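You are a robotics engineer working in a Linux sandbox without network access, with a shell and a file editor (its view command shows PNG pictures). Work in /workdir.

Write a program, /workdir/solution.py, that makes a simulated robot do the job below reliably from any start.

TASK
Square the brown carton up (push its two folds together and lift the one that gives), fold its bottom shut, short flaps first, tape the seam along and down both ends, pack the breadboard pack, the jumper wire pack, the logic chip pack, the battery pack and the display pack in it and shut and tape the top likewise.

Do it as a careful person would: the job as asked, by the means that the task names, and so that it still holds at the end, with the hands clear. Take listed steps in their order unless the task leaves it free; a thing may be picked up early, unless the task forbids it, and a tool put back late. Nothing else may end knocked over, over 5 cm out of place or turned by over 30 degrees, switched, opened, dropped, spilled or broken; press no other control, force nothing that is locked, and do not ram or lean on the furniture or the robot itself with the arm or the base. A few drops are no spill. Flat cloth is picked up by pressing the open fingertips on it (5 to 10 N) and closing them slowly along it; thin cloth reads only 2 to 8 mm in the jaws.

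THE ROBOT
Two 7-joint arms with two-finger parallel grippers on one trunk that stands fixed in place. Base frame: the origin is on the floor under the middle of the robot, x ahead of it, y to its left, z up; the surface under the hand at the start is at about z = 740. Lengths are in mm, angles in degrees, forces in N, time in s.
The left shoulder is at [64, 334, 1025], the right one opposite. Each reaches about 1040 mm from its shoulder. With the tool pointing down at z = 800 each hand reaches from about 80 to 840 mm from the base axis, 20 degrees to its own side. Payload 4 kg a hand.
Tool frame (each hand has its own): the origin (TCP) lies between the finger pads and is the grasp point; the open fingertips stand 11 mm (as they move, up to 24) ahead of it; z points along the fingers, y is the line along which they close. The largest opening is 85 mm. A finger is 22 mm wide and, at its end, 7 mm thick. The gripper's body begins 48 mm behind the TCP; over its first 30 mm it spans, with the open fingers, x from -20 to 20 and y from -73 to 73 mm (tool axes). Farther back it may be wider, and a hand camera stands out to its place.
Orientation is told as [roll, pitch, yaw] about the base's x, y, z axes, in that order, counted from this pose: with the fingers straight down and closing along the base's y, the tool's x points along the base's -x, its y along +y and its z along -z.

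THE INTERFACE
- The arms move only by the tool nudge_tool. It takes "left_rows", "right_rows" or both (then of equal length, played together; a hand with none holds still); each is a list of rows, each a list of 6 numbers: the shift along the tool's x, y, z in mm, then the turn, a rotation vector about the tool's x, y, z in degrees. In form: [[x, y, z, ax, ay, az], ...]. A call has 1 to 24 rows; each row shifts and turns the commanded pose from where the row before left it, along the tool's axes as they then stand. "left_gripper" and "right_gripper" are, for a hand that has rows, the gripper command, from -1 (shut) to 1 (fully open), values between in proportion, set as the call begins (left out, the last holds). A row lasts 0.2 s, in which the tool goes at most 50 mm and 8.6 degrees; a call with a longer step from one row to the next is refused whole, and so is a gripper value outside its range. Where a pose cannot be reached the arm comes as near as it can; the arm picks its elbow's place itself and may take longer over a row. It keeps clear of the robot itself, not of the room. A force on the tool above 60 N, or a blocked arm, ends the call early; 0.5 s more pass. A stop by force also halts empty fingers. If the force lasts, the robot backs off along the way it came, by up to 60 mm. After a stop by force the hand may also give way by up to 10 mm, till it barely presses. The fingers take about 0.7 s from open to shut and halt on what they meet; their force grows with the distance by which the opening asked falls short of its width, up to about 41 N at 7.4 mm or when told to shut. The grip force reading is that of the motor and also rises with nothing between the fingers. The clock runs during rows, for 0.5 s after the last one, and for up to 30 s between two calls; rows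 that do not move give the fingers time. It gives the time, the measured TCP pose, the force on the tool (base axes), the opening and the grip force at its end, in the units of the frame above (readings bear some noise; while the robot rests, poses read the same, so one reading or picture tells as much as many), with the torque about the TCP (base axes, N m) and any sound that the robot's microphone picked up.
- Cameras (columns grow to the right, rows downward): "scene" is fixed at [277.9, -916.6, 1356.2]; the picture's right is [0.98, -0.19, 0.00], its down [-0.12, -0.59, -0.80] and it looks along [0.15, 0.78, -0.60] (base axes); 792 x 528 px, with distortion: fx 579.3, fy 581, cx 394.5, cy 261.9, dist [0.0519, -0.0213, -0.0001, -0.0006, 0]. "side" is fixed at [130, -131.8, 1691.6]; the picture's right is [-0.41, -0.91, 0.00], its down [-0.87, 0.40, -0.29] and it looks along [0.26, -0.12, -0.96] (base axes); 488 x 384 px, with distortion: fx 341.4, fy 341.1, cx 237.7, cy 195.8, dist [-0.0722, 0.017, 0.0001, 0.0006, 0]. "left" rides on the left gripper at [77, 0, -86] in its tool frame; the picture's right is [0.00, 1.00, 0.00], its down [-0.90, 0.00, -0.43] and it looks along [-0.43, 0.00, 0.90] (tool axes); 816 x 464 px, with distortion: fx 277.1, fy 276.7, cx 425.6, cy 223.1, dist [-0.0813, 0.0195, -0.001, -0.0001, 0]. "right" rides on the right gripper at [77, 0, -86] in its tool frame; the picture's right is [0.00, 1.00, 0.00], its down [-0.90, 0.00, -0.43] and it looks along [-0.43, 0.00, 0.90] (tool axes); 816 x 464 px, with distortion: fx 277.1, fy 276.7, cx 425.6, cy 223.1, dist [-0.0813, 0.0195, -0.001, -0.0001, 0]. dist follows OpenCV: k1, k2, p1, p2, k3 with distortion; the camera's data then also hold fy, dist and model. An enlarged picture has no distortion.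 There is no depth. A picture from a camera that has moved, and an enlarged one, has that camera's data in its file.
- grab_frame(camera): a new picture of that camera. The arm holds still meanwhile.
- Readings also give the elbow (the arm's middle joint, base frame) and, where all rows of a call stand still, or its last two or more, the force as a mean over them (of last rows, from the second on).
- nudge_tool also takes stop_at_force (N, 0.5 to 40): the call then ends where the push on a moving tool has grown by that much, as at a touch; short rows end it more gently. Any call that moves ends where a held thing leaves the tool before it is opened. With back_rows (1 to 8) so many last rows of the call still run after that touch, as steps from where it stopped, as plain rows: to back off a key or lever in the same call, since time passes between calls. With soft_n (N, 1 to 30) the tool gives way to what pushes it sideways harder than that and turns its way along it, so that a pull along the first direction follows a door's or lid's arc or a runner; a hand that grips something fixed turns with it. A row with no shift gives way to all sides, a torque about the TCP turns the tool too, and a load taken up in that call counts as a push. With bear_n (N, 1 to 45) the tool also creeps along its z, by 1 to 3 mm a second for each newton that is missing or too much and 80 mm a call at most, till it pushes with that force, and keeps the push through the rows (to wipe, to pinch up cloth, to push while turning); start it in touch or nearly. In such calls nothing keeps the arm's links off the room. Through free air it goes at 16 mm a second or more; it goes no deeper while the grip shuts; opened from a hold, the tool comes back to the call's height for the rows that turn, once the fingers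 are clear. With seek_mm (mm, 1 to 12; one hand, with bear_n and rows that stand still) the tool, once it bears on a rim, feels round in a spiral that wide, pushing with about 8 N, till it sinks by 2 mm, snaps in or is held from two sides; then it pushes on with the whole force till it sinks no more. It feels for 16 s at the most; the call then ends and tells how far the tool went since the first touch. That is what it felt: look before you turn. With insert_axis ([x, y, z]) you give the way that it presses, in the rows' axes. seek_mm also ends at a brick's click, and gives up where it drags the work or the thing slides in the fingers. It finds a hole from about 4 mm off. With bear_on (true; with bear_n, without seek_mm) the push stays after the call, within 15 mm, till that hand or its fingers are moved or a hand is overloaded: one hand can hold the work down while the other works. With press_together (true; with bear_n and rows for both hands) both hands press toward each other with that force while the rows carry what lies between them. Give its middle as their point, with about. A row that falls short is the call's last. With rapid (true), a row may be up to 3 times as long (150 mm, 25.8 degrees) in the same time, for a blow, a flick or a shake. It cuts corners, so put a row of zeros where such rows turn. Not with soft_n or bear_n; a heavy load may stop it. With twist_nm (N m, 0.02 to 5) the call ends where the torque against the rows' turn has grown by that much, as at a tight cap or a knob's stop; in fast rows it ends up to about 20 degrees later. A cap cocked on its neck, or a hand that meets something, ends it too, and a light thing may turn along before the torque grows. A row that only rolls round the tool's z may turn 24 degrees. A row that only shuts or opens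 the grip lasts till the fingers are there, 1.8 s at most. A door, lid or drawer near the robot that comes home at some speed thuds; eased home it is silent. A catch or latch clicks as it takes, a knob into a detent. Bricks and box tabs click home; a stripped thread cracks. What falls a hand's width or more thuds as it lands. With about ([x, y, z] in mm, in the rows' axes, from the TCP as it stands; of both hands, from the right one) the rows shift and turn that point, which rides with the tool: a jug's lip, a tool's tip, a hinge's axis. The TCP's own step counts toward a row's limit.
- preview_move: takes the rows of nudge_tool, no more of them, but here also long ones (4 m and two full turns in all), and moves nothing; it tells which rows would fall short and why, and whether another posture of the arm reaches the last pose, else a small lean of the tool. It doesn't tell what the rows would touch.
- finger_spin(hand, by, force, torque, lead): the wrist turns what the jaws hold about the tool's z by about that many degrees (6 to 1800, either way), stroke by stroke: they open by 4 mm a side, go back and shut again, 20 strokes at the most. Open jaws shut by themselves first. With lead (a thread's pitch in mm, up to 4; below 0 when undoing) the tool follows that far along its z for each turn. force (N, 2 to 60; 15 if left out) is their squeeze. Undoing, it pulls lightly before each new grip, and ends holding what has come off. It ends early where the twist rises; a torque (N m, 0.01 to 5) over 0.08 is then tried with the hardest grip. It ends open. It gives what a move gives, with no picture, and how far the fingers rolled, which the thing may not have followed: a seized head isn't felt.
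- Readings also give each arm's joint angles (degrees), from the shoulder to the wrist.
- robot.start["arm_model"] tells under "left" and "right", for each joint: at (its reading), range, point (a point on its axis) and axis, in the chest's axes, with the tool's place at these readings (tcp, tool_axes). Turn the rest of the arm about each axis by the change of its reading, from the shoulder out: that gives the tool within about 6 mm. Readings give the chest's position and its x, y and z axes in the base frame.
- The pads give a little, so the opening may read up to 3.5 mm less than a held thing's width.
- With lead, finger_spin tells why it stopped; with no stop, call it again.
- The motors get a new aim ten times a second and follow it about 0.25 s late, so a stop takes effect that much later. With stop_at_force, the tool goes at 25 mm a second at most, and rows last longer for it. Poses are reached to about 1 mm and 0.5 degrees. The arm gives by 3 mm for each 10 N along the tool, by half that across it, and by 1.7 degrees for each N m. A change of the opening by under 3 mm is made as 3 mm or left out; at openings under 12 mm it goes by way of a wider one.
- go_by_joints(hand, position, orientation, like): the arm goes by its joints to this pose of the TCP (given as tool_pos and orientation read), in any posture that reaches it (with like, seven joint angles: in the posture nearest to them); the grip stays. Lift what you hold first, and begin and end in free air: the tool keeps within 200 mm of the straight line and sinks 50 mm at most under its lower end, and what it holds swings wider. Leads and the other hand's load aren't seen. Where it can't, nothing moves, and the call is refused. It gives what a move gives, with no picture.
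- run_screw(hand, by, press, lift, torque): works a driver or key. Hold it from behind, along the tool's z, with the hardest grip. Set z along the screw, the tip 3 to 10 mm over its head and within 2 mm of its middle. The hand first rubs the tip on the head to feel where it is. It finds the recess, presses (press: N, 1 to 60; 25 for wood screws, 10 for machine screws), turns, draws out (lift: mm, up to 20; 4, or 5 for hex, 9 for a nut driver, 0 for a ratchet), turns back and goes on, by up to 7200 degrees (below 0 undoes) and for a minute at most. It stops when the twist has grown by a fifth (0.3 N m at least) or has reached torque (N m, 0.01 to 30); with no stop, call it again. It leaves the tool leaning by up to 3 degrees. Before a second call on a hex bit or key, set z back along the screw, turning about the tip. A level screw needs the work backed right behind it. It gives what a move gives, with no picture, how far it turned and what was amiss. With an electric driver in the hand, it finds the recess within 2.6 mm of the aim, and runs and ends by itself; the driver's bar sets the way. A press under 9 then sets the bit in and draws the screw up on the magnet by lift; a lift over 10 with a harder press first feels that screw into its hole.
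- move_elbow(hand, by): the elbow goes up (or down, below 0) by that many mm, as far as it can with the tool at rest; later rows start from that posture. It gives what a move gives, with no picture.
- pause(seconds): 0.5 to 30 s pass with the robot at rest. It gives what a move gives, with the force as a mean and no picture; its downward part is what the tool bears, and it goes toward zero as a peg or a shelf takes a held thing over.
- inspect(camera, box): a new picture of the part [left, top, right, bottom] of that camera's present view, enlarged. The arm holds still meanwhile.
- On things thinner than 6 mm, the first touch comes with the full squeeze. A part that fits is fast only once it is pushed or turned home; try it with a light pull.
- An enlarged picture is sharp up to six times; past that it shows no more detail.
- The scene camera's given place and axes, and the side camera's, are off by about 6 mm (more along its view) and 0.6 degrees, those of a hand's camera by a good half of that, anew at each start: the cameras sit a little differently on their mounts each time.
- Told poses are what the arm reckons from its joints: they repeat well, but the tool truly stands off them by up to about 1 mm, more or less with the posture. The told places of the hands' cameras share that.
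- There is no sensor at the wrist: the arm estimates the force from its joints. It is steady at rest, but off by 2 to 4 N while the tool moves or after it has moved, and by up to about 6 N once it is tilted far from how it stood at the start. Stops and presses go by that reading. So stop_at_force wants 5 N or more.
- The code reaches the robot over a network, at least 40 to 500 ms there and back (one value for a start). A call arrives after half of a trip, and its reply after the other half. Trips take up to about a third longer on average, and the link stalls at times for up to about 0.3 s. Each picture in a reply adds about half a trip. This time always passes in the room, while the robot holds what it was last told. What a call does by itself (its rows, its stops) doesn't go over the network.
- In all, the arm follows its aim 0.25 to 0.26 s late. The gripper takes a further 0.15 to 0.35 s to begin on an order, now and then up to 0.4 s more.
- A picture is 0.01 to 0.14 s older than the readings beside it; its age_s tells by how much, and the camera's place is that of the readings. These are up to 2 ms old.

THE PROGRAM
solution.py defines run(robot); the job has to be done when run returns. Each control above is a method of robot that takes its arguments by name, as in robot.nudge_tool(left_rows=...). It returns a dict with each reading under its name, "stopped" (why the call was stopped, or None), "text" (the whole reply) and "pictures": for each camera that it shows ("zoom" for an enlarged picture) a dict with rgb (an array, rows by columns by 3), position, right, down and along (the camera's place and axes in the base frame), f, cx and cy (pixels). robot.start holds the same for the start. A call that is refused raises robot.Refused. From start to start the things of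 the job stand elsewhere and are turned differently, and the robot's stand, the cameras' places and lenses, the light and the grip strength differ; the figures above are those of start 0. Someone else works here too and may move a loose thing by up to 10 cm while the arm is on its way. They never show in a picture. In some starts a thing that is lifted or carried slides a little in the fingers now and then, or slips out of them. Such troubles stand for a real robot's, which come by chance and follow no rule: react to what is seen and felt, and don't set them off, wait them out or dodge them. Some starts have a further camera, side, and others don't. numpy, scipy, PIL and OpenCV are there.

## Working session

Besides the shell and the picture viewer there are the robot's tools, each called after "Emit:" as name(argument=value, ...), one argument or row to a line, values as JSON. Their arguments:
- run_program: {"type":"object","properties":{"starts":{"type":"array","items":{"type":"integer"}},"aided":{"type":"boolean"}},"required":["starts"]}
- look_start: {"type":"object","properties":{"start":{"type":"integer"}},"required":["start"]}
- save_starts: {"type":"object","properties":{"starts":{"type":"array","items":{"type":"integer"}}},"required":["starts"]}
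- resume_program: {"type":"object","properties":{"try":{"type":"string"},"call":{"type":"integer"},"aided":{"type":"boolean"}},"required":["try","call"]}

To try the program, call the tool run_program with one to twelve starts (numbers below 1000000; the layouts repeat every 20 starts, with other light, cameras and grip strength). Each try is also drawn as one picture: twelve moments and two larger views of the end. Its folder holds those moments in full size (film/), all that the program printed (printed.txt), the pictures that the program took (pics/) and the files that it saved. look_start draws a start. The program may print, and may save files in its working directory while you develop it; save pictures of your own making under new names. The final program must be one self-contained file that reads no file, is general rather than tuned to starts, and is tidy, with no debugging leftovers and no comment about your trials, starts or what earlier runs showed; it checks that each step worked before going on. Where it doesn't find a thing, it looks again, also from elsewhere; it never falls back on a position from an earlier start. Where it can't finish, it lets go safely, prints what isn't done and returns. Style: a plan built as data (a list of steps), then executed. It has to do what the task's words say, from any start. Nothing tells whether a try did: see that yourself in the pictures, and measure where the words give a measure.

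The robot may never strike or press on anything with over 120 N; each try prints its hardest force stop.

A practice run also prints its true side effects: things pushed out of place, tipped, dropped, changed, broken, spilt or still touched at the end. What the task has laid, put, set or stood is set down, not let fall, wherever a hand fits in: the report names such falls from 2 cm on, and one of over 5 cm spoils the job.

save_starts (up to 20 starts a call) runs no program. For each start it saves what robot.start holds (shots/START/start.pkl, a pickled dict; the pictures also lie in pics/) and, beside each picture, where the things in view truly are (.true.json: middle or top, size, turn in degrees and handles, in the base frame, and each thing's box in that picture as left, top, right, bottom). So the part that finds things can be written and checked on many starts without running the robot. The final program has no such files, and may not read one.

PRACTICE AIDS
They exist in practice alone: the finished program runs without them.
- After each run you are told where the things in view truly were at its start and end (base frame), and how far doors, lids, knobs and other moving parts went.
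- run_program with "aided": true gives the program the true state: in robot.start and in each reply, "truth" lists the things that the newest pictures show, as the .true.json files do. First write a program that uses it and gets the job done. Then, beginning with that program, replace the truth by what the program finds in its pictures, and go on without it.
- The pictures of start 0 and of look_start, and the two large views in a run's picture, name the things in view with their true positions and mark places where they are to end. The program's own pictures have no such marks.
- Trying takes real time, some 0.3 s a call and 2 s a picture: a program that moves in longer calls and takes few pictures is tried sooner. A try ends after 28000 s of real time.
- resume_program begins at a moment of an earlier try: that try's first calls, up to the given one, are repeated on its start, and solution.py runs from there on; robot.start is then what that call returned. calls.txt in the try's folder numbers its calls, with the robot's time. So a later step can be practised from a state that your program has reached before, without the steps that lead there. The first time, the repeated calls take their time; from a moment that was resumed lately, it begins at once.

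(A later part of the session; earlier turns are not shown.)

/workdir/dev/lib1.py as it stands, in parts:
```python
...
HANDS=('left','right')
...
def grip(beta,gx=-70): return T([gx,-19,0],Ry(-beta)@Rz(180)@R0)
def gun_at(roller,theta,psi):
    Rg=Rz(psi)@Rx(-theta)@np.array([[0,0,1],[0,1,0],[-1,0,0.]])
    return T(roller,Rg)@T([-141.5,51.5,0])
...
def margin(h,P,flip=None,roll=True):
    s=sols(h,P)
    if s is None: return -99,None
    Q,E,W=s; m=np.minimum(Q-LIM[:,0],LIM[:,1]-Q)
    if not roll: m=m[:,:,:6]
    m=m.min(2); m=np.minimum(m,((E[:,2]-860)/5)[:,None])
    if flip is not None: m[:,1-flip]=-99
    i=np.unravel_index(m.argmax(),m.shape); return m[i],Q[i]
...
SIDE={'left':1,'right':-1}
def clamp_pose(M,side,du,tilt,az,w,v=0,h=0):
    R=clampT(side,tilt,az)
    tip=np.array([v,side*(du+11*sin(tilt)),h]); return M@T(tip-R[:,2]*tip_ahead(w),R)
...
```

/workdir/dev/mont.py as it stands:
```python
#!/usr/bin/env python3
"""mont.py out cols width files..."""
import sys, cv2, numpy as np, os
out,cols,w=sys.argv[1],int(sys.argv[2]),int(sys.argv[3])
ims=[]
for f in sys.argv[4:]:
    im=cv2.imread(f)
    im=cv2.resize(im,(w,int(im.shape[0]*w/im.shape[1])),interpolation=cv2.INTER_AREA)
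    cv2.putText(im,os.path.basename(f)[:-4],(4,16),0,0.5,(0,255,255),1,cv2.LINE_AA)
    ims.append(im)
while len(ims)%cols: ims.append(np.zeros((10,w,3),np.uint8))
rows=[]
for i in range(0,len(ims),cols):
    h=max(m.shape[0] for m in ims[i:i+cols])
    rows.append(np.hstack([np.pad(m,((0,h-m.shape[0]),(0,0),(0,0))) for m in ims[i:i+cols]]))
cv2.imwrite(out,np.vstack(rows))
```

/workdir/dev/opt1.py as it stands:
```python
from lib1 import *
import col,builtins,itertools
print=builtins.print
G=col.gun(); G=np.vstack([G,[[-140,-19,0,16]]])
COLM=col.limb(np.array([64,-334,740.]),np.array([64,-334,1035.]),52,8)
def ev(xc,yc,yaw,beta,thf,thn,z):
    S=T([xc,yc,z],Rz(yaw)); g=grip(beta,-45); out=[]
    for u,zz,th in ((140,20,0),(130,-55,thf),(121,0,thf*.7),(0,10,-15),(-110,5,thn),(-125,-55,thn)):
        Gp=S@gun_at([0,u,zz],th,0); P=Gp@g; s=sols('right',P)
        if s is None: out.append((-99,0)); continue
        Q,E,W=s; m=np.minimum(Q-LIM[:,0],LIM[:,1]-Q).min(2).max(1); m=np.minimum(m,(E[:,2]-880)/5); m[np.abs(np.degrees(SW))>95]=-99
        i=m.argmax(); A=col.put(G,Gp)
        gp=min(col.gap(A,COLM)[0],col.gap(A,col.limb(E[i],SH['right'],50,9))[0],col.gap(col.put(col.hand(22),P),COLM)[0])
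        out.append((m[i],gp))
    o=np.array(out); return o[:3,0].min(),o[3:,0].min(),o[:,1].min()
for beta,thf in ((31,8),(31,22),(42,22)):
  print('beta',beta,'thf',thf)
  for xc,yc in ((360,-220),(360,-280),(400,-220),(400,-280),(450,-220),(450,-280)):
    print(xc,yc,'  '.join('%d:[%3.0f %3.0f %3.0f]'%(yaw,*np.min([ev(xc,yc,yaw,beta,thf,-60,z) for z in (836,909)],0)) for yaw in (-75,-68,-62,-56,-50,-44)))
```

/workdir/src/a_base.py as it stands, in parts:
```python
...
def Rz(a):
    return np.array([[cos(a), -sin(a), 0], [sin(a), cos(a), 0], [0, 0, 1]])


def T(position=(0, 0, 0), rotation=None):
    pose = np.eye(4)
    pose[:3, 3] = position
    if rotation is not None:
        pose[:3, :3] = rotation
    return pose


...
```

View /workdir/view/a.png

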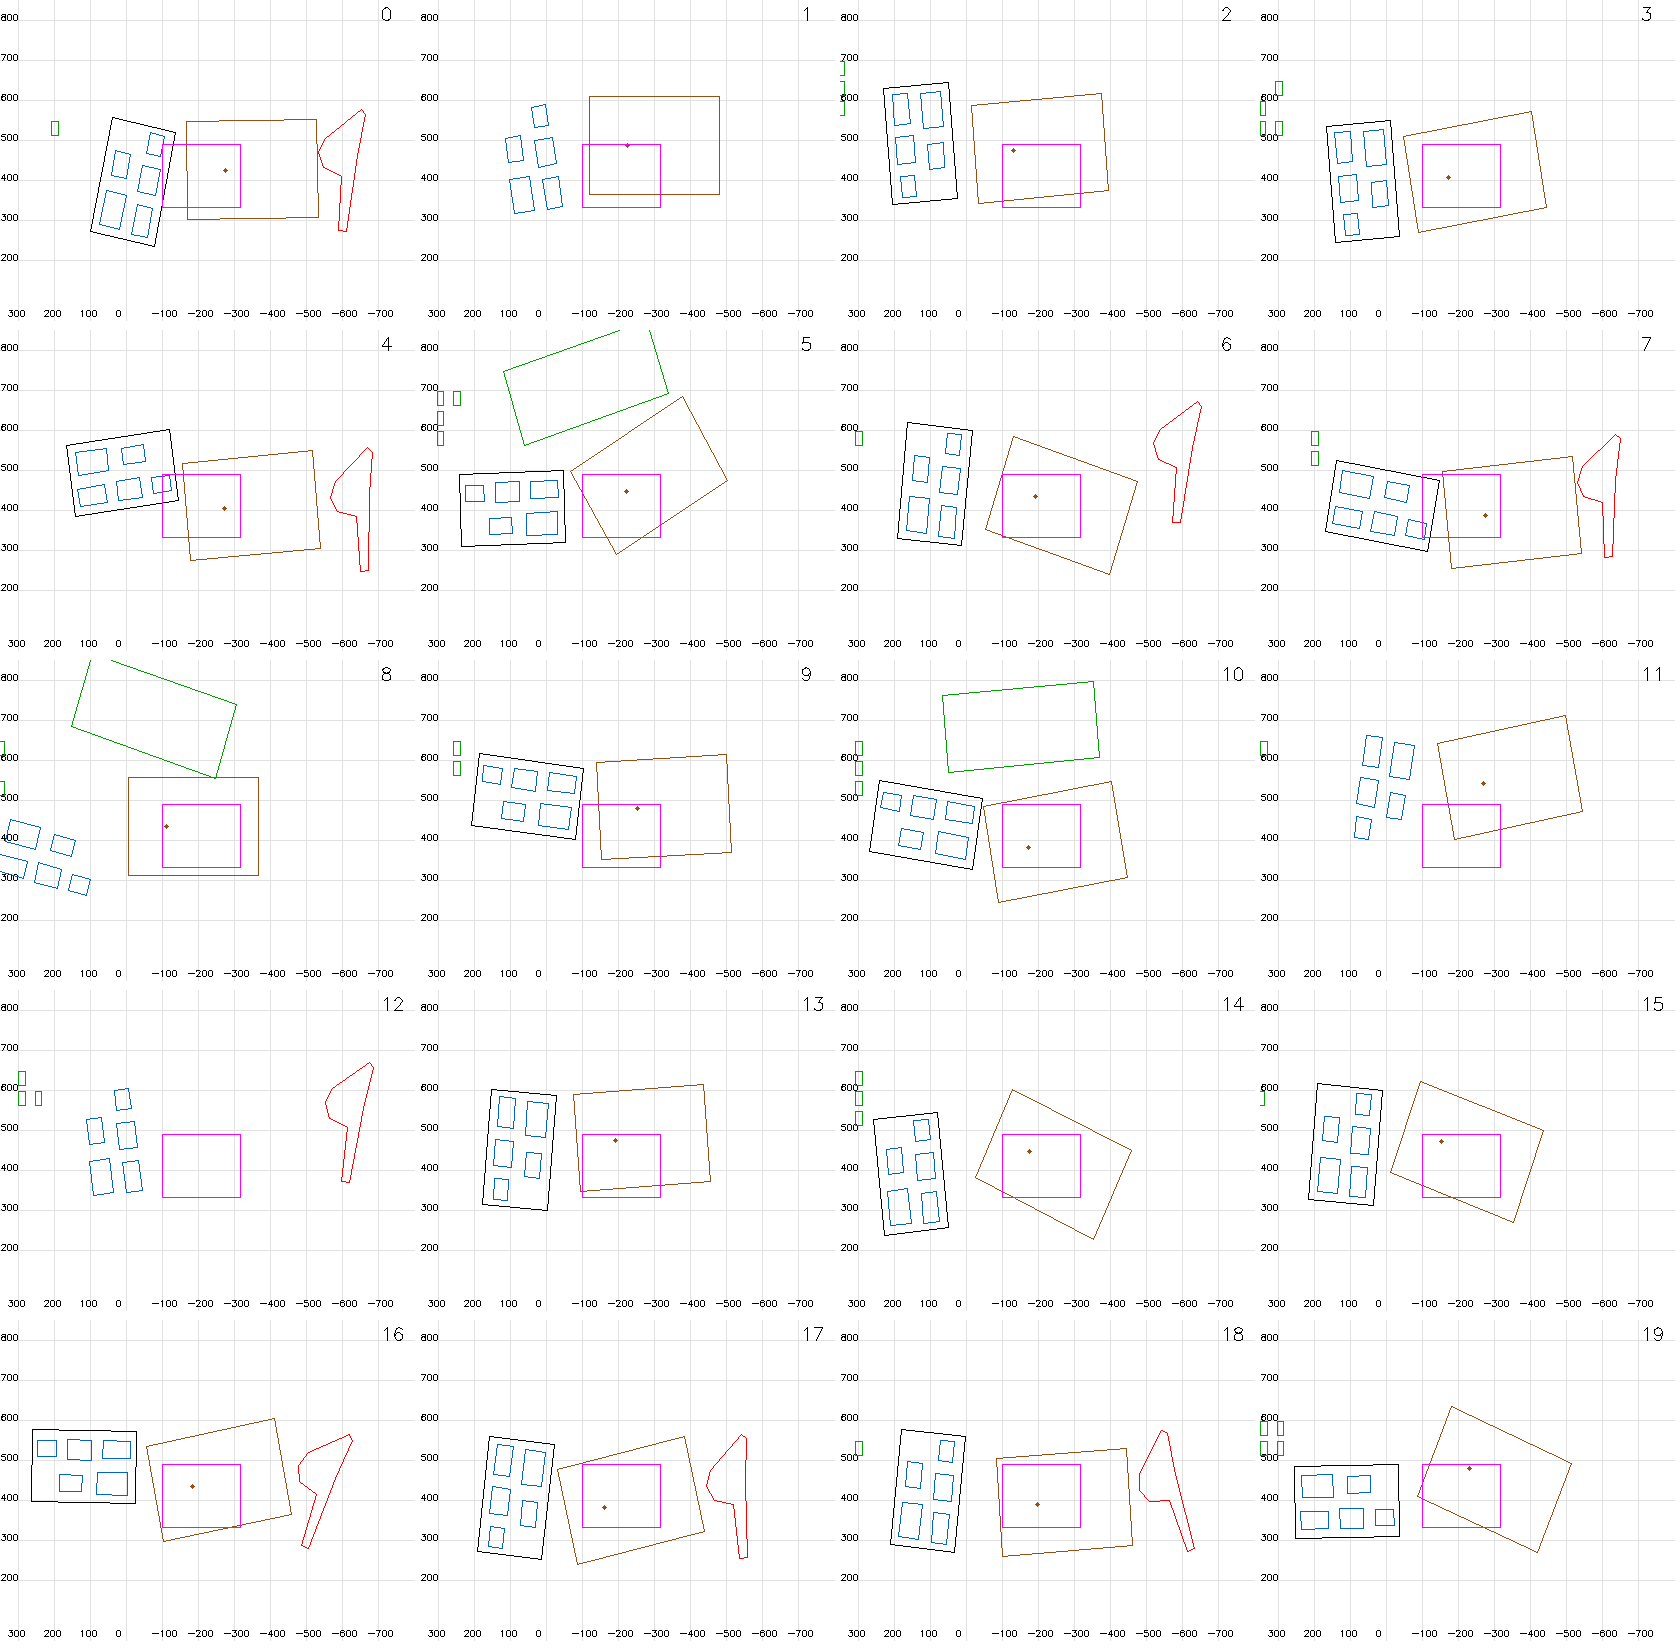

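```bash
cd /workdir; cat > dev/opt2.py <<'EOF'
exec(open('dev/opt1.py').read().split('for beta,thf')[0].replace('(140,20,0),(130,-55,thf)','(135,20,-5),(126,-55,thf)').replace('(-110,5,thn),(-125,-55,thn)','(-127,3,thn),(-118,-55,thn)'))
for bs,thf,thn in (((34,41),0,-50),((44,51),0,-50),((44,51),0,-45)):
  print(bs,thf,thn)
  for xc in (390,420,450,480):
    for yc in (-200,-240,-280,-320):
      o=[]
      for yaw in range(-80,-34,5):
        r=np.min([ev(xc,yc,yaw,b,thf,thn,z) for z in (836,909) for b in bs],0); o.append('%3.0f'%min(r[0],r[1],r[2]/2) if min(r)>0 else '  %s'%'fnc'[int(np.argmin(r))])
      print(xc,yc,' '.join(o))
S=T([450,-240,909],Rz(-55))
for b in (35,50):
  for u,zz,th in ((126,-55,0),(-118,-55,-50)):
    P=S@gun_at([0,u,zz],th,0)@grip(b,-45); print(b,u,margin('right',P),P[:3,3],P[:3,3]-310*P[:3,2])
EOF
echo "         -80 -75 -70 -65 -60 -55 -50 -45 -40 -35"; ./py dev/opt2.py
```

```text
         -80 -75 -70 -65 -60 -55 -50 -45 -40 -35
(34, 41) 0 -50
390 -200   c   c   c   c   c   c  12  12   8   4
390 -240   c   c   c   c   c  13  13   9   5   2
390 -280   c   c   c   2  16  13   9   6   3   n
390 -320   c   c   7  15  12   8   5   2   n   n
420 -200   c   c   c   c   c  10   9   5   0   f
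420 -240   c   c   c   c   9  11   7   2   f   f
420 -280   c   c   c  10  11   7   3   f   f   f
420 -320   c   c  13  11   7   3   f   f   f   f
450 -200   n   c   c   c   9   7   1   f   f   f
450 -240   c   c   c   6   9   4   f   f   f   f
450 -280   c   c   7  10   5   f   f   f   f   f
450 -320   c   8   9   5   f   f   f   f   f   f
480 -200   n   n   3   9   3   f   f   f   f   f
480 -240   n   c   9   6   f   f   f   f   f   f
480 -280   c   7   7   1   f   f   f   f   f   f
480 -320   7   8   1   f   f   f   f   f   f   f
(44, 51) 0 -50
390 -200   c   c   c   c   c   c  12  13   9   6
390 -240   c   c   c   c   c  13  14  11   8   5
390 -280   c   c   c   2  17  14  11   8   6   3
390 -320   c   c   7  16  13  10   8   5   3   n
420 -200   c   c   c   c   c   8  10   6   3   f
420 -240   c   c   c   c   7  12   8   5   2   f
420 -280   c   c   c   9  12   9   6   2   f   f
420 -320   c   c  13  12   9   5   2   f   f   f
450 -200   c   n   c   c   4   7   3   f   f   f
450 -240   c   c   c   2   9   5   1   f   f   f
450 -280   c   c   4  10   6   2   f   f   f   f
450 -320   c   4  10   6   2   f   f   f   f   f
480 -200   n   n   c   3   3   f   f   f   f   f
480 -240   n   c   3   6   0   f   f   f   f   f
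480 -280   c   1   8   2   f   f   f   f   f   f
480 -320   1   8   3   f   f   f   f   f   f   f
(44, 51) 0 -45
390 -200   c   c   c   c   c   c  12  13   9   6
390 -240   c   c   c   c   c  14  14  11   8   5
390 -280   c   c   c   3  17  14  11   8   6   3
390 -320   c   c   8  16  13  10   8   5   3   0
420 -200   c   c   c   c   c  11  10   6   3   f
420 -240   c   c   c   c   9  12   8   5   2   f
420 -280   c   c   c  11  12   9   6   2   f   f
420 -320   c   c  15  12   9   5   2   f   f   f
450 -200   n   n   c   c   8   7   3   f   f   f
450 -240   n   c   c   8   9   5   1   f   f   f
450 -280   c   c   7  10   6   2   f   f   f   f
450 -320   c   8  10   6   2   f   f   f   f   f
480 -200   n   n   n   5   3   f   f   f   f   f
480 -240   n   n   4   6   0   f   f   f   f   f
480 -280   c   5   8   2   f   f   f   f   f   f
480 -320   5   8   3   f   f   f   f   f   f   f
35 126 (np.float64(10.16819446048487), array([-18.2,  66.1, -65.5,  39.5,   1.9, 106.8, -83.1])) [ 579.8 -149.1 1040.5] [ 725.5 -357.1 1218.3]
35 -118 (np.float64(31.49996666399352), array([-95.4,  50.6, -63.4, 113.5, -10. ,  84.7,   0.9])) [ 253.4 -377.6  998.8] [ 287.5 -663.8 1113.1]
50 126 (np.float64(14.713489221676525), array([-14.3,  55.8, -52.5,  44.2,   1.8, 102.3, -79.8])) [ 579.8 -149.1 1040.5] [ 694.1 -312.3 1278. ]
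50 -118 (np.float64(24.11291669816626), array([-63.2,  24.2,   0. , 120.9, -29.3,  90.5,  42.9])) [ 253.4 -377.6  998.8] [ 218.7 -645.2 1151.4]
```

```bash
cd /workdir; grep -n -A14 "^def clampT" dev/lib1.py; grep -n -A8 "^def clamp_pose" dev/lib1.py; cat dev/e11.py; cat dev/dry.py; cat dev/kin2.py; cat dev/m1.py
```

```text
203:def clampT(side,tilt,az):
204-    n=np.array([0,side,0.]); l=np.array([sin(az),0,cos(az)])
205-    z=-(n*cos(tilt)+l*sin(tilt)); x=l*cos(tilt)-n*sin(tilt)
206-    return np.stack([x,np.cross(z,x),z],1)
207-SIDE={'left':1,'right':-1}
208-def clamp_pose(M,side,du,tilt,az,w,v=0,h=0):
209-    R=clampT(side,tilt,az)
210-    tip=np.array([v,side*(du+11*sin(tilt)),h]); return M@T(tip-R[:,2]*tip_ahead(w),R)
211-def on_flap(K,hinge,out,phi,s,R,w,gap=0):
212-    """K box frame; hinge point; out: outward dir; R: tool rot relative to down"""
213-    out=np.array(out,float); up=np.array([0,0,1.]); d=up*cos(phi)-out*sin(phi); n=out*cos(phi)+up*sin(phi)
214-    Rt=R@R0; p=np.array(hinge)+d*s+n*(1.8+gap)
215-    p=p+Rt[:,0]*11*np.tanh(5*Rt[:,0]@n)+Rt[:,1]*(w/2+7)*np.tanh(5*Rt[:,1]@n)
216-    return K@tool(p,R,w)
217-def run(robot):
208:def clamp_pose(M,side,du,tilt,az,w,v=0,h=0):
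209-    R=clampT(side,tilt,az)
210-    tip=np.array([v,side*(du+11*sin(tilt)),h]); return M@T(tip-R[:,2]*tip_ahead(w),R)
211-def on_flap(K,hinge,out,phi,s,R,w,gap=0):
212-    """K box frame; hinge point; out: outward dir; R: tool rot relative to down"""
213-    out=np.array(out,float); up=np.array([0,0,1.]); d=up*cos(phi)-out*sin(phi); n=out*cos(phi)+up*sin(phi)
214-    Rt=R@R0; p=np.array(hinge)+d*s+n*(1.8+gap)
215-    p=p+Rt[:,0]*11*np.tanh(5*Rt[:,0]@n)+Rt[:,1]*(w/2+7)*np.tanh(5*Rt[:,1]@n)
216-    return K@tool(p,R,w)
def clamp_pose(M,side,du,tilt,az,w,v=0,h=0):
    R=clampT(side,tilt,az)
    tip=np.array([v,side*(du+11*sin(tilt)),h]); return M@T(tip-R[:,2]*tip_ahead(w),R)
def tumble(b,M0,M1,w=70,tilt=32,az0=-45,lift=75):
    """M0: frame at clamp centre (x fwd,y along u,z up); M1 the same after"""
    SIDE={'left':1,'right':-1}
    def P(h,M,du,az): return clamp_pose(M,SIDE[h],du,tilt,az,w)
    def path(h,du): 
        o=[]
        for t in np.linspace(0,1,7):
            M=blend(M0,M1,t); M[2,3]=max(M0[2,3],M1[2,3])+25+ (lift-25)*np.sin(np.pi*min(1,t*1.0))**.7 if 0<t<1 else M[2,3]+25+(30 if t==0 else 0)
            o.append(P(h,M,du,az0+90*t))
        return o
    return P,path
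def main(b):
    b.pic('scene'); C=frame(b); print(b.cs())
    b.move(left=T([0,0,200])@b.cmd['left'],right=T([0,0,100])@b.cmd['right'],lw=70,rw=70)
    M0=C@T([0,0,82]); M1=T([440,-230,740+122.5],Rz(0))@T([7,0,0])
    P,path=tumble(b,M0,M1)
    for h in HANDS:
        b.fly(h,[T([0,0,170])@P(h,M0,135,-45),P(h,M0,105,-45)]+path(h,105)); b.log('fly')
    b.move(left=P('left',M0,135,-45),right=P('right',M0,135,-45)); b.log('beside')
    b.zoom('scene',M0[:3,3],700); b.pic('left'); b.pic('right')
    for du in (108,105,103,101,100):
        b.move(left=P('left',M0,du,-45),right=P('right',M0,du,-45),step=15); b.log('clamp%d'%du)
    L,R=path('left',100),path('right',100)
    b.move(left=L[:1],right=R[:1],step=25); b.log('lift')
    b.move(left=L[1:4],right=R[1:4],step=25,astep=6); b.log('half'); b.zoom('scene',M0[:3,3]+[0,0,60],700)
    b.move(left=L[4:],right=R[4:],step=25,astep=6); b.log('turned'); b.zoom('scene',M0[:3,3]+[0,0,60],700)
    for dz in (6,2,0):
        M=T([0,0,dz])@M1; b.move(left=P('left',M,100,45),right=P('right',M,100,45),step=10); b.log('down%d'%dz)
    b.move(left=P('left',M1,135,45),right=P('right',M1,135,45),step=10); b.log('open')
    b.pause(2); b.zoom('scene',M1[:3,3],700); b.log('end')
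    for n in b.fresh:
        if 'carton' in n: print(n,b.truth[n].get('centre'),b.truth[n].get('pivot'),b.truth[n].get('axis'))
"""dry.py: run solution.py on an ideal robot, tracking joint margins"""
import sys,pickle,runpy,os,builtins
import lib1,col
from lib1 import *
print=builtins.print
class Dry:
    class Refused(Exception): pass
    def __init__(s,start,truth=()):
        s.start=pickle.load(open('/workdir/shots/%d/start.pkl'%start,'rb')); s.t=0; s.truth=list(truth)
        s.P={h:T(s.start[h+'_tool_pos'],rpy2R(s.start[h+'_orientation'])) for h in HANDS}
        s.q={h:np.array(s.start[h+'_joint angles']) for h in HANDS}; s.w={h:85. for h in HANDS}; s.low={h:99 for h in HANDS}; s.n=0; s.held=None
    def rep(s):
        r=dict(t=s.t,text='',stopped=None,truth=s.truth,pictures={}); s.n+=1
        for h in HANDS:
            r.update({h+'_tool_pos':s.P[h][:3,3].copy(),h+'_orientation':R2rpy(s.P[h][:3,:3]),h+'_wrist_force':[0,0,0],h+'_opening':s.w[h],h+'_joint angles':s.q[h],h+'_gripper_force':0,h+'_moment':[0,0,0]})
        return r
    def track(s,h,far=False):
        S=sols(h,s.P[h])
        if S is None: print('  call',s.n,h,'UNREACHABLE',s.P[h][:3,3]); return -99
        Q=S[0].reshape(-1,7); Q=s.q[h]+wrap(Q-s.q[h]); m=np.minimum(Q-LIM[:,0],LIM[:,1]-Q).min(1)
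        d=np.linalg.norm(Q-s.q[h],axis=1); i=(d-(0 if far else 1.2)*np.minimum(m,20)).argmin(); s.q[h]=Q[i]; return m[i]
    def nudge_tool(s,**a):
        lo={h:(99,0) for h in HANDS}; near=(99,)
        for h in HANDS:
            if h+'_gripper' in a: s.w[h]=42.5*(a[h+'_gripper']+1)
        n=len(a.get('left_rows',a.get('right_rows')))
        for k in range(n):
            for h in HANDS:
                if h+'_rows' not in a: continue
                r=a[h+'_rows'][k]
                s.P[h]=s.P[h]@T(r[:3],Rot.from_rotvec(r[3:],degrees=True).as_matrix()); m=s.track(h)
                if m<lo[h][0]: lo[h]=m,s.q[h]
            A={h:col.arm(h,s.P[h],s.q[h],s.w[h]) for h in HANDS}
            if s.held is not None: A['right']=np.vstack([A['right'],col.put(col.gun(),s.P['right']@inv(s.held))])
            g=col.gap(A['left'],A['right'])
            if g[0]<near[0]: near=g
        for h in HANDS:
            if lo[h][0]<6: print('  call',s.n+1,h,'margin %.0f'%lo[h][0],np.round(lo[h][1]))
        if near[0]<25: print('  call',s.n+1,'gap %.0f'%near[0],near[1],near[2])
        s.t+=.8+.2*n; return s.rep()
    def go_by_joints(s,hand,position,orientation,like=None):
        s.P[hand]=T(position,rpy2R(orientation)); old=s.q[hand]
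        if like is not None: s.q[hand]=np.array(like)
        s.track(hand,True); s.t+=1+np.abs(old-s.q[hand]).max()/30; return s.rep()
    def pause(s,seconds): s.t+=seconds; return s.rep()
    def grab_frame(s,camera): r=s.rep(); r['pictures']={camera:s.start['pictures'].get(camera)}; return r
    def inspect(s,camera,box): r=s.rep(); r['pictures']={'zoom':s.start['pictures'].get(camera)}; return r
if __name__=='__main__':
    os.makedirs('/tmp/dry',exist_ok=True); os.chdir('/tmp/dry'); open('log.txt','w')
    import json,glob
    st=int(sys.argv[1]); tr=[t for f in glob.glob('/workdir/shots/%d/pics/*.true.json'%st) for t in json.load(open(f))['things']]
    rb=Dry(st,tr)
    if len(sys.argv)>2: exec(sys.argv[2])
    runpy.run_path('/workdir/solution.py')['run'](rb); print('t',rb.t,'calls',rb.n)
    print(''.join(l for l in open('log.txt') if 'fly' in l and 'margin' in l))
import numpy as np
from lib1 import *
from builtins import print
import kin
L1,L2,L3=421.,314.5,309.5
SH={'left':np.array([60,330,1025.]),'right':np.array([60,-330,1025.])}
SG={'left':np.array([-1,1,1,1,1,1,1]),'right':np.array([1,1,-1,1,-1,1,-1])}
LIM=kin.LIM
def chain(h,q):
    q=np.array(q)*SG[h]; return Rz(q[0])@Ry(q[1])@Rz(q[2])@Ry(q[3])@Rz(q[4])@Ry(q[5])@Rz(q[6])
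RT={h:chain(h,kin.M[h]['at']).T@np.array(kin.M[h]['tool_axes']).T for h in SH}
RT={h:np.round(RT[h]) for h in RT}
SW=np.radians(np.arange(-120,121,5.))
def wrap(a): return (a+180)%360-180
def sols(h,P):
    """array [swivel, flip(2), 7], elbow positions; None if out of reach"""
    W=P[:3,3]-L3*P[:3,2]; d=W-SH[h]; D=np.linalg.norm(d)
    c4=(D*D-L1*L1-L2*L2)/(2*L1*L2)
    if abs(c4)>1: return None
    q4=np.degrees(np.arccos(c4)); n=d/D; up=np.array([0,0,1.])-n*n[2]; up/=np.linalg.norm(up); sd=np.cross(n,up)
    a=(L1*L1-L2*L2+D*D)/(2*D); r=np.sqrt(L1*L1-a*a)
    E=a*n+r*(np.cos(SW)[:,None]*up+np.sin(SW)[:,None]*sd); u=E/L1; f=(d-E)/L2
    y=np.cross(u,f); y/=np.linalg.norm(y,axis=1,keepdims=True)
    q1=np.arctan2(u[:,1],u[:,0]); q2=np.arccos(u[:,2]); y2=np.stack([-np.sin(q1),np.cos(q1),0*q1],1)
    q3=np.arctan2(np.sum(np.cross(y2,y)*u,1),np.sum(y2*y,1))
    R4=np.stack([np.cross(y,f),y,f],2); Mx=np.transpose(R4,(0,2,1))@(P[:3,:3]@RT[h].T)
    q6=np.arccos(np.clip(Mx[:,2,2],-1,1)); q5=np.arctan2(Mx[:,1,2],Mx[:,0,2]); q7=np.arctan2(Mx[:,2,1],-Mx[:,2,0])
    Q=np.degrees(np.stack([q1,q2,q3,0*q1+np.radians(q4),q5,q6,q7],1))
    Q2=Q.copy(); Q2[:,4]+=180; Q2[:,5]*=-1; Q2[:,6]+=180
    return wrap(np.stack([Q,Q2],1)*SG[h]),E+SH[h],W
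def margin(h,P,flip=None,roll=True):
    s=sols(h,P)
    if s is None: return -99,None
    Q,E,W=s; m=np.minimum(Q-LIM[:,0],LIM[:,1]-Q)
    if not roll: m=m[:,:,:6]
    m=m.min(2); m=np.minimum(m,((E[:,2]-860)/5)[:,None])
    if flip is not None: m[:,1-flip]=-99
    i=np.unravel_index(m.argmax(),m.shape); return m[i],Q[i]
if __name__=='__main__':
    print(RT)
    for h in SH: print(margin(h,kin.fk(h,kin.M[h]['at'])[0]))
def main(job):
    a=job.arms
    job.carton=Carton(T([442.5,-230,861])); job.place=np.array([390,-235.]); job.gun=job.gun_home=T([405,-512,769],Rz(7))
    a.move(left=[T([0,40,0])@a.aimed['left'],T([0,60,200])@a.aimed['left']],right=[T([0,-40,0])@a.aimed['right'],T([0,-60,200])@a.aimed['right']])
    job.turn_carton(ACROSS); job.fold_short_flaps(125); job.turn_carton(AHEAD); job.fold_long_flaps(); job.tape_seam()
```

```bash
cd /workdir; cat dev/e7.py dev/e8.py dev/e10.py; cut -c1-200 runs/011_start17/log.txt | tail -32; cut -c1-200 runs/013_start17/log.txt | tail -22
```

```text
def main(b):
    b.pic('scene')
    C=T([382,-163,740],Rz(13)); mid=(C@[0,-50,60,1])[:3]
    w=44; W=('rw','lw'); R=['right']
    RL=Rx(0)@Rz(-90); RR=Rx(0)@Rz(90)
    b.move(left=C@tool([0,122,120],RL,w),right=C@tool([0,-274,120],RR,w),lw=w,rw=w); b.log('above')
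    b.move(left=C@tool([0,122,1.5],RL,w),right=C@tool([0,-274,2],RR,w),step=30); b.log('down')
    b.zoom('left',(C@[-45,105,4,1])[:3],60); b.zoom('right',(C@[-45,-255,8,1])[:3],60)
    b.move(left=C@tool([0,117,1.5],RL,w),right=C@tool([0,-267,2],RR,w),step=5); b.log('near')
    for d in range(2,20,2):
        b.move(left=C@tool([0,117-d,1.5],RL,w),right=C@tool([0,-267+d,2],RR,w),step=5); b.log('push%d'%d,only=W)
        if b.truth['brown carton left wall']['now']>8 or b.r['stopped']: break
    b.zoom('scene',mid,600)
    b.pause(2); b.carton()
def main(b):
    C=T([382,-163,740],Rz(13)); mid=(C@[0,-50,60,1])[:3]
    w=44; W=('rw','lw'); R=['right']
    def Lp(d,tilt): return C@T([0,106-d,1.5+22*np.sin(np.radians(tilt))],Rx(-tilt))@T([0,11,0])@tool([0,0,0],Rz(-90),w)
    def Rp(a,d,low,tilt=0): return C@T([0,-105-151*np.cos(np.radians(a))+d,8+150*np.sin(np.radians(a-2))],Rx(tilt))@tool([0,-11,-low],Rz(90),w)
    b.cmd['left']=Lp(18,0); b.cmd['right']=Rp(2,18,6)
    b.pic('scene')
    b.move(left=Lp(20,0),right=Rp(4,20,6),step=3); b.log('a4',only=W)
    for a,d in ((7,16),(12,10),(20,5),(30,3)):
        b.move(left=Lp(d,0),right=Rp(a,d,6),step=6); b.log('a%d'%a,only=W)
    b.move(left=Lp(2,30),right=Rp(45,2,10),step=8,astep=4); b.log('a45',only=W)
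    b.move(right=[Rp(60,2,14),Rp(75,1,18),Rp(90,0,18)],step=12); b.log('a90',only=W)
    b.zoom('scene',mid,600)
    for a in (80,70,55): b.move(right=Rp(a,0,18),step=12); b.log('back%d'%a,only=W)
    b.pause(3); b.carton()
    b.move(left=Lp(2,50),right=Rp(70,0,18,25),step=12)
    b.move(right=[Rp(90,0,18,30),Rp(105,0,18,40),Rp(115,0,18,45)],step=12); b.log('a115',only=W)
    b.zoom('scene',mid,600)
    for a in (100,85,65): b.move(right=Rp(a,0,18,30),step=12); b.log('back%d'%a,only=W)
    b.pause(3); b.carton()
def main(b):
    C=T([382,-163,740],Rz(13)); mid=(C@[0,-50,60,1])[:3]
    w=44; W=('rw','lw'); R=['right']
    def sh(a): return -75*(1-cos(min(a,90)))
    def Lp(a,d,tilt,up=0): return C@T([0,106-d+sh(a),up+1.5+22*sin(tilt)],Rx(-tilt))@T([0,11,0])@tool([0,0,0],Rz(-90),w)
    def Rp(a,d,low,dz=0):
        if a<=90: return C@T([0,-105+sh(a)-151*cos(a)+d,8+150*sin(a-2)+dz])@tool([0,-11,-low],Rz(90),w)
        s=150-low+6; return C@T([0,-105+sh(a)-s*cos(a)+d,2+s*sin(a)+dz])@tool([0,-11,0],Rz(90),w)
    b.cmd['left']=Lp(0,18,0); b.cmd['right']=Rp(2,18,6)
    b.pic('scene')
    S=((4,20),(7,16),(12,10),(20,5),(30,3))
    b.move(left=[Lp(a,d,0) for a,d in S],right=[Rp(a,d,6) for a,d in S],step=5); b.log('a30',only=W)
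    S=((45,15,10),(60,25,14),(75,30,18),(90,33,18))
    b.move(left=[Lp(a,0,t) for a,t,l in S],right=[Rp(a,0,l) for a,t,l in S],step=15,astep=6); b.log('a90',only=W)
    def rest(top):
        b.move(right=[Rp(a,0,18) for a in np.arange(top,34,-8.)],step=20); b.log('rest',only=W)
    def go(top,t):
        b.move(right=[Rp(a,0,18) for a in np.arange(top,34,-8.)[::-1]],step=20); b.log('at%d'%top,only=W)
        if t: b.pause(t)
    rest(90); go(90,20); rest(90); b.pause(10); b.carton()
    go(100,0); rest(100); go(100,15); rest(100)
    go(103,0)
    b.move(left=[Lp(90,-30,33,5),Lp(90,-110,33,70),Lp(90,-180,20,150)],right=Rp(103,0,18,-2),step=25); b.log('left out',only=W)
    for a in (110,120,130): b.move(right=Rp(a,0,18,-2),step=12); b.log('a%d'%a,R,only=W)
    rest(130); b.pause(5); b.carton()
    b.zoom('scene',mid,600)
a4 #2 t45 |l d(-1.9,17.5,0.4) F(-5.7,27.2,10.5) w45 |r d(4.7,-17.6,2.1) F(7.8,-26.3,-0.2) w44 | C(383,-163,742) y-77 t0 lw=5
a7 #3 t46 |l d(-1.0,13.8,0.3) F(-5.4,22.1,8.8) w45 |r d(3.9,-14.1,1.5) F(5.0,-21.5,-0.2) w44 | C(383,-163,742) y-77 t0 lw=8
a12 #4 t48 |l d(-0.0,8.5,0.3) F(-1.7,13.4,4.6) w44 |r d(2.3,-8.7,1.7) F(4.4,-13.3,0.0) w44 | C(383,-163,742) y-77 t0 lw=13
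a20 #5 t50 |l d(0.8,4.2,0.2) F(0.1,6.6,1.7) w44 |r d(1.6,-4.3,0.9) F(2.4,-6.4,-1.1) w44 | C(383,-163,742) y-77 t0 lw=20
a30 #6 t52 |l d(1.0,3.2,0.0) F(0.7,4.6,0.7) w44 |r d(1.7,-3.2,-0.2) F(2.9,-5.4,0.3) w44 | C(383,-163,742) y-77 t0 lw=30
a45 #7 t54 |l d(1.1,2.5,-1.0) F(1.2,5.1,-3.5) w44 |r d(0.9,-3.1,1.0) F(1.4,-5.1,2.3) w44 | C(382,-161,747) y-77 t3 lw=47
a90 #8 t57 |l d(1.0,0.5,0.1) F(2.2,0.9,-3.5) w44 |r d(0.4,0.0,0.1) F(2.2,-1.7,0.0) w44 | C(382,-165,749) y-77 t3 lw=95
back80 #11 t60 |l d(1.0,0.5,0.1) F(2.4,0.0,-2.9) w44 |r d(0.3,-0.9,-0.1) F(2.2,-0.2,-0.7) w44 | C(382,-165,749) y-77 t3 lw=84 rw=84
back70 #12 t62 |l d(1.0,0.5,0.2) F(2.3,0.0,-2.7) w44 |r d(0.3,-0.7,-0.3) F(1.9,-0.1,-0.1) w44 | C(382,-165,748) y-77 t3 lw=75 rw=75
back55 #13 t63 |l d(1.0,0.4,0.3) F(2.3,-0.4,-2.5) w44 |r d(0.0,-0.5,0.2) F(1.9,0.1,-1.1) w44 | C(382,-165,747) y-77 t3 lw=59 rw=59
       C(382,-164,747) y-77 t3 bw=121 lw=59 rw=59
a115 #16 t72 |l d(0.7,1.5,1.0) F(0.9,3.8,-2.8) w44 |r d(0.8,-0.8,0.2) F(1.9,-2.4,0.4) w44 | C(381,-167,754) y-77 t7 lw=129 rw=129
back100 #18 t75 |l d(0.7,0.2,0.2) F(1.9,0.2,-2.9) w44 |r d(0.6,-0.3,-0.2) F(0.1,-0.1,-0.8) w44 | C(381,-168,749) y-77 t4 lw=111 rw=111
back85 #19 t76 |l d(0.7,0.2,0.5) F(1.9,-0.1,-2.0) w44 |r d(-0.0,-0.6,-0.0) F(1.7,-0.1,-1.8) w44 | C(381,-171,742) y-77 t0 lw=92 rw=92
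back65 #20 t78 |l d(0.6,0.3,0.4) F(1.8,-0.1,-2.0) w44 |r d(0.4,-0.8,-0.3) F(1.5,0.6,0.3) w44 | C(381,-170,742) y-77 t0 lw=71 rw=71
       C(381,-170,742) y-77 t0 bw=109 lw=71 rw=71
a30 #2 t48 |l d(0.8,5.0,0.1) F(-0.2,8.4,1.6) w44 |r d(1.1,-3.2,0.1) F(2.9,-4.6,-0.3) w44 | C(384,-171,744) y-77 t1 lw=27 rw=27
a120 #3 t52 |l d(0.8,3.6,10.2) F(-0.2,10.2,16.1) w44 |r d(0.7,-2.5,0.0) F(3.1,-4.6,-1.6) w44 | C(408,-280,761) y-77 t11 lw=134 rw=134
pre #6 t54 |l d(-0.2,8.4,9.6) F(-3.4,19.7,18.6) w44 |r d(1.6,-4.7,7.2) F(2.9,-9.3,16.0) w46 | C(409,-281,761) y-77 t11 lw=135 rw=135
  TXT stopped in row 3 (right hand): the held thing left the tool; the commanded pose is now the measured one
left out #7 t56 |l d(0.0,0.0,0.0) F(1.2,-1.3,-2.4) w44 |r d(-0.6,-0.5,-0.2) F(1.4,-0.3,0.2) w44 | C(406,-270,742) y-77 t0 lw=124 rw=124
a135 #8 t57 |r d(-0.4,-0.9,-0.0) F(2.3,0.0,-0.1) w44 | C(406,-270,742) y-77 t0 lw=131 rw=131
a145 #9 t58 |r d(1.4,-3.9,9.0) F(1.0,-5.5,23.2) w46 | C(406,-271,742) y-77 t0 lw=135 rw=135
  TXT stopped in row 2 (right hand): the force on the tool passed its limit at 62 N (the readings are from after the stop); the commanded pose is now the measured one
a155 #10 t60 |r d(0.0,0.0,0.0) F(1.6,-0.8,6.2) w43 | C(407,-270,742) y-77 t0 lw=135 rw=135
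back #12 t63 |r d(-0.7,-0.2,-1.4) F(0.9,-0.2,0.1) w43 | C(405,-268,742) y-77 t0 lw=97 rw=97
free #13 t66 |r d(-0.5,0.6,-2.6) F(0.5,-0.2,0.0) w43 | C(405,-268,742) y-77 t0 lw=90 rw=90
       C(405,-268,742) y-77 t0 lw=90 rw=90
```

```bash
cd /workdir; cat > dev/opt3.py <<'EOF'
from lib1 import *
from kin2 import margin
import builtins; print=builtins.print
def ahead(x,y): return -56-.15*(x-420)+.12*(y+240)
for tilt in (32,45):
  for x,y in ((385,-200),(385,-285),(420,-200),(420,-260),(470,-200),(470,-240),(450,-280)):
    o=''
    for dy in (0,-20):
      for h in HANDS:
        o+=' |'+' '.join('%3.0f'%min(margin(h,clamp_pose(T([x,y,z],Rz(ahead(x,y)+90+dy)),SIDE[h],du,tilt,az,50),0)[0] for z,du in ((790,70),(790,105),(930,70))) for az in (-60,-45,0,45,60))
    print(tilt,x,y,'%.0f'%ahead(x,y),o)
EOF
./py dev/opt3.py
```

```text
32 385 -200 -46  | 25  20   3  -0   1 | 28  23  19  -7 -20 |  5   2   1  15  19 | 33  34  38  12   3
32 385 -285 -56  | 30  24  13  15  18 | 27  24  18  -6 -17 | 14   9  17  33  39 | 34  34  35  10   3
32 420 -200 -51  | 19  15   3   7  10 | 28  23  20 -12 -99 |  3   2   8  27  32 | 33  33  40  12   2
32 420 -260 -58  | 23  18  11  18  22 | 28  23  20  -9 -27 | 11  -4  20  40  46 | 33  34  39  12   3
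32 470 -200 -59  | 14  10   9  21  26 | 28  25  21 -99 -99 |  7   6  23  46  52 | 32  34  44  14   2
32 470 -240 -64  | 17  14  15  29  34 | 28  25  21 -20 -99 |  7  11  31  56  52 | 31  34  44  14   3
32 450 -280 -65  | 22  19  19  31  36 | 28  24  20 -13 -99 |  5   9  34  58  51 | 32  33  41  13   3
45 385 -200 -46  | 37  30   9   5   9 | 33  33  27  -7 -19 | 14   9   7  24  31 | 21  25  43   8  -3
45 385 -285 -56  | 40  34  20  22  27 | 33  32  26  -5 -16 | 20  17  23  44  51 | 23  27  41   8  -3
45 420 -200 -51  | 30  23  10  14  19 | 33  31  27 -11 -99 | 10   7  14  36  44 | 20  25  45   7  -4
45 420 -260 -58  | 32  27  18  27  32 | 34  32  27  -9 -27 | 15  14  26  51  55 | 21  25  44   7  -3
45 470 -200 -59  | 22  17  15  30  37 | 35  33  28 -99 -99 |  9   9  27  57  52 | 19  25  48   6  -6
45 470 -240 -64  | 25  21  22  39  46 | 35  33  28 -17 -99 |  7  13  36  58  48 | 19  24  48   7  -5
45 450 -280 -65  | 29  26  26  41  48 | 33  31  28 -12 -99 | 10  14  38  57  47 | 20  25  46   7  -4
```

```bash
cd /workdir; P=runs/032_start17/pics; ./py dev/mont.py view/a.png 2 816 $P/079_left.png $P/089_left.png $P/101_left.png $P/111_left.png $P/144_left.png $P/148_left.png; cut -c1-170 runs/032_start17/log.txt | head -40
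```

```text
  carton #3 (442.5,-230.0,861.0) yaw -0.3 moved (0.0,0.0,0.0) -0.3 skew 0.3 flaps (0.2,0.0,-0.0,-0.0)
pinched #6 t136 |l d(-0.9,1.1,0.1) F(1,-2,-1) w85 |r d(-0.3,0.4,0.7) F(2,-1,1) w4 | C(365,-230,861)y-90 t90
  carton #11 (390.2,-233.5,861.0) yaw -20.0 moved (0.2,1.5,0.0) 0.0 skew -0.9 flaps (0.2,0.0,-0.0,-0.0)
beside #13 t154 |l d(-1.2,0.4,0.6) F(1,1,-1) w0 |r d(-0.5,0.3,0.6) F(2,1,-1) w0 | C(318,-206,861)y-110 t90
bent #14 t158 |l d(-1.0,-1.2,1.5) F(1,-3,3) w0 |r d(-0.2,1.0,0.9) F(1,4,3) w0 | C(319,-205,861)y-110 t90 lbf=122 rbf=123
  carton #21 (391.0,-232.8,861.0) yaw -20.3 moved (0.8,0.8,0.0) -0.3 skew -0.6 flaps (0.1,0.0,74.2,73.8)
pinched #24 t190 |l d(-1.2,-1.6,0.5) F(1,-1,-0) w85 |r d(-0.3,0.1,0.9) F(1,1,1) w4 | C(319,-205,861)y-110 t90 lbf=74 rbf=74
  carton #29 (390.5,-234.0,861.0) yaw -70.3 moved (0.5,1.0,0.0) -0.3 skew -1.9 flaps (0.1,0.1,74.1,73.7)
bridge #32 t207 |l d(0.3,-2.5,0.8) F(0,1,1) w60 |r d(-0.6,0.5,1.4) F(0,3,2) w85 | C(367,-161,861)y-160 t90 lw=88
n20 #33 t210 |l d(0.2,-2.8,6.3) F(-4,1,8) w61 |r d(-0.7,0.5,1.7) F(1,2,2) w85 | C(368,-163,861)y-160 t90 btf=2 fbf=18 lw=88
n50 #34 t212 |l d(0.4,-2.5,2.4) F(-3,1,4) w60 |r d(-0.8,0.4,1.6) F(0,2,2) w85 | C(368,-163,861)y-160 t90 btf=2 fbf=49 lw=88
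n90 #37 t218 |l d(1.4,-2.5,9.2) F(-1,2,12) w61 |r d(-0.5,0.3,0.6) F(-1,1,0) w60 | C(369,-165,861)y-160 t90 lw=88
f35 #39 t222 |l d(-1.2,-2.9,8.7) F(-5,1,14) w62 |r d(2.6,0.4,2.2) F(7,2,2) w60 | C(368,-162,861)y-160 t90 bbf=32 lw=88
f68 #40 t224 |l d(-1.3,-3.0,8.7) F(-5,1,13) w62 |r d(1.7,0.7,2.8) F(6,1,4) w61 | C(367,-162,861)y-160 t90 bbf=68 lw=88
  TXT#42 stopped in row 4 (left hand): the held thing left the tool; the commanded pose is now the measured one
f90 #44 t230 |l d(0.3,-0.7,0.0) F(1,1,-2) w60 |r d(-0.3,0.3,4.5) F(0,1,17) w62 | C(366,-157,861)y-160 t90 fbf=52 lw=88
  TXT#46 stopped in row 5 (right hand): the held thing left the tool; the commanded pose is now the measured one
gun #56 t255 |l d(0.1,-0.0,-0.1) F(1,1,-1) w60 |r d(0.0,0.2,0.1) F(-1,1,-4) w22 M-0.73 | C(367,-159,861)y-160 t90 bbf=52 fbf=52 ftf=2 lbf=89 lw=88 rbf=89
  carton #58 (389.8,-232.5,861.0) yaw -70.0 moved (-0.8,1.5,0.0) 0.3 skew -2.6 flaps (52.1,52.1,88.7,88.7)
straddle #60 t264 |l d(1.7,0.8,8.7) F(0,-0,12) w87 |r d(0.3,0.3,0.1) F(0,2,-5) w22 M-0.68 | C(367,-159,861)y-160 t90 bbf=88 lw=88
free #62 t270 |l d(1.4,0.9,8.5) F(0,-0,12) w87 |r d(0.4,0.7,-0.9) F(-1,0,-5) w22 M-0.25 | C(366,-159,861)y-160 t90 bbf=88 lw=88
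wall0 #63 t271 |l d(1.4,0.9,8.5) F(-0,-0,12) w87 |r d(0.9,0.4,-0.4) F(-1,1,-4) w22 M-0.09 | C(366,-159,861)y-160 t90 bbf=88 lw=88
wall5 #64 t273 |l d(1.3,0.9,8.5) F(-1,-0,12) w87 |r d(0.5,2.1,-0.3) F(-1,2,-6) w22 M0.56 | C(366,-159,861)y-160 t90 bbf=88 lw=88
wall10 #65 t274 |l d(1.0,0.5,8.1) F(-1,-1,11) w87 |r d(0.7,2.7,0.7) F(-1,5,-5) w22 M0.66 | C(365,-160,861)y-160 t90 bbf=89 lw=88
wall14 #66 t275 |l d(1.3,-0.8,7.7) F(-2,-2,11) w87 |r d(0.9,3.3,0.8) F(-1,6,-5) w22 M0.84 | C(362,-161,861)y-160 t90 lw=88
up #68 t278 |l d(1.4,-1.0,7.6) F(-2,-2,10) w87 |r d(1.2,2.6,-0.7) F(0,5,-7) w22 M0.90 | C(361,-162,861)y-159 t90 lw=88
corner #69 t281 |l d(1.6,-1.5,7.4) F(-1,-2,10) w87 |r d(-0.1,2.9,3.3) F(-1,8,1) w22 M0.76 | C(356,-164,861)y-159 t90
  TXT#70 heard: rip
half #70 t283 |l d(1.3,-3.2,7.6) F(-1,-3,9) w87 |r d(-1.2,0.7,5.1) F(-1,2,8) w22 M-0.24 | C(354,-167,861)y-160 t90
  TXT#71 stopped in row 3 (left hand): the held thing left the tool; the commanded pose is now the measured one
hop #72 t289 |l d(0.3,-0.2,0.1) F(-1,1,-1) w85 |r d(-0.3,0.3,5.0) F(-0,-0,11) w22 M-0.73 | C(353,-166,861)y-160 t90
anchor #73 t290 |l d(1.6,-0.6,9.4) F(-1,1,15) w86 |r d(-0.3,0.3,4.7) F(0,0,10) w22 M-0.69 | C(354,-168,861)y-160 t90
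  TXT#75 heard: rip, rip
u-40 #75 t296 |l d(1.9,-0.7,9.4) F(-1,1,15) w86 |r d(0.4,0.4,-0.0) F(0,0,1) w23 M0.48 | C(354,-168,861)y-160 t90
  TXT#76 the right upper arm leant on something, up to 29 N
  TXT#76 heard: rip, rip
end #76 t299 |l d(2.0,-0.8,9.4) F(-1,0,15) w86 |r d(1.9,14.5,10.8) F(2,28,25) w22 M-0.75 | C(354,-168,861)y-160 t90
  TXT#77 right hand out of reach, approached as far as the arm can: row 3 (row 3: the arm would meet the robot's body; short by 3.0 mm and 0.0 degrees)
  TXT#77 the right upper arm leant on something, up to 31 N
  TXT#77 hardest press of base, trunk or arm so far: 31 N
```

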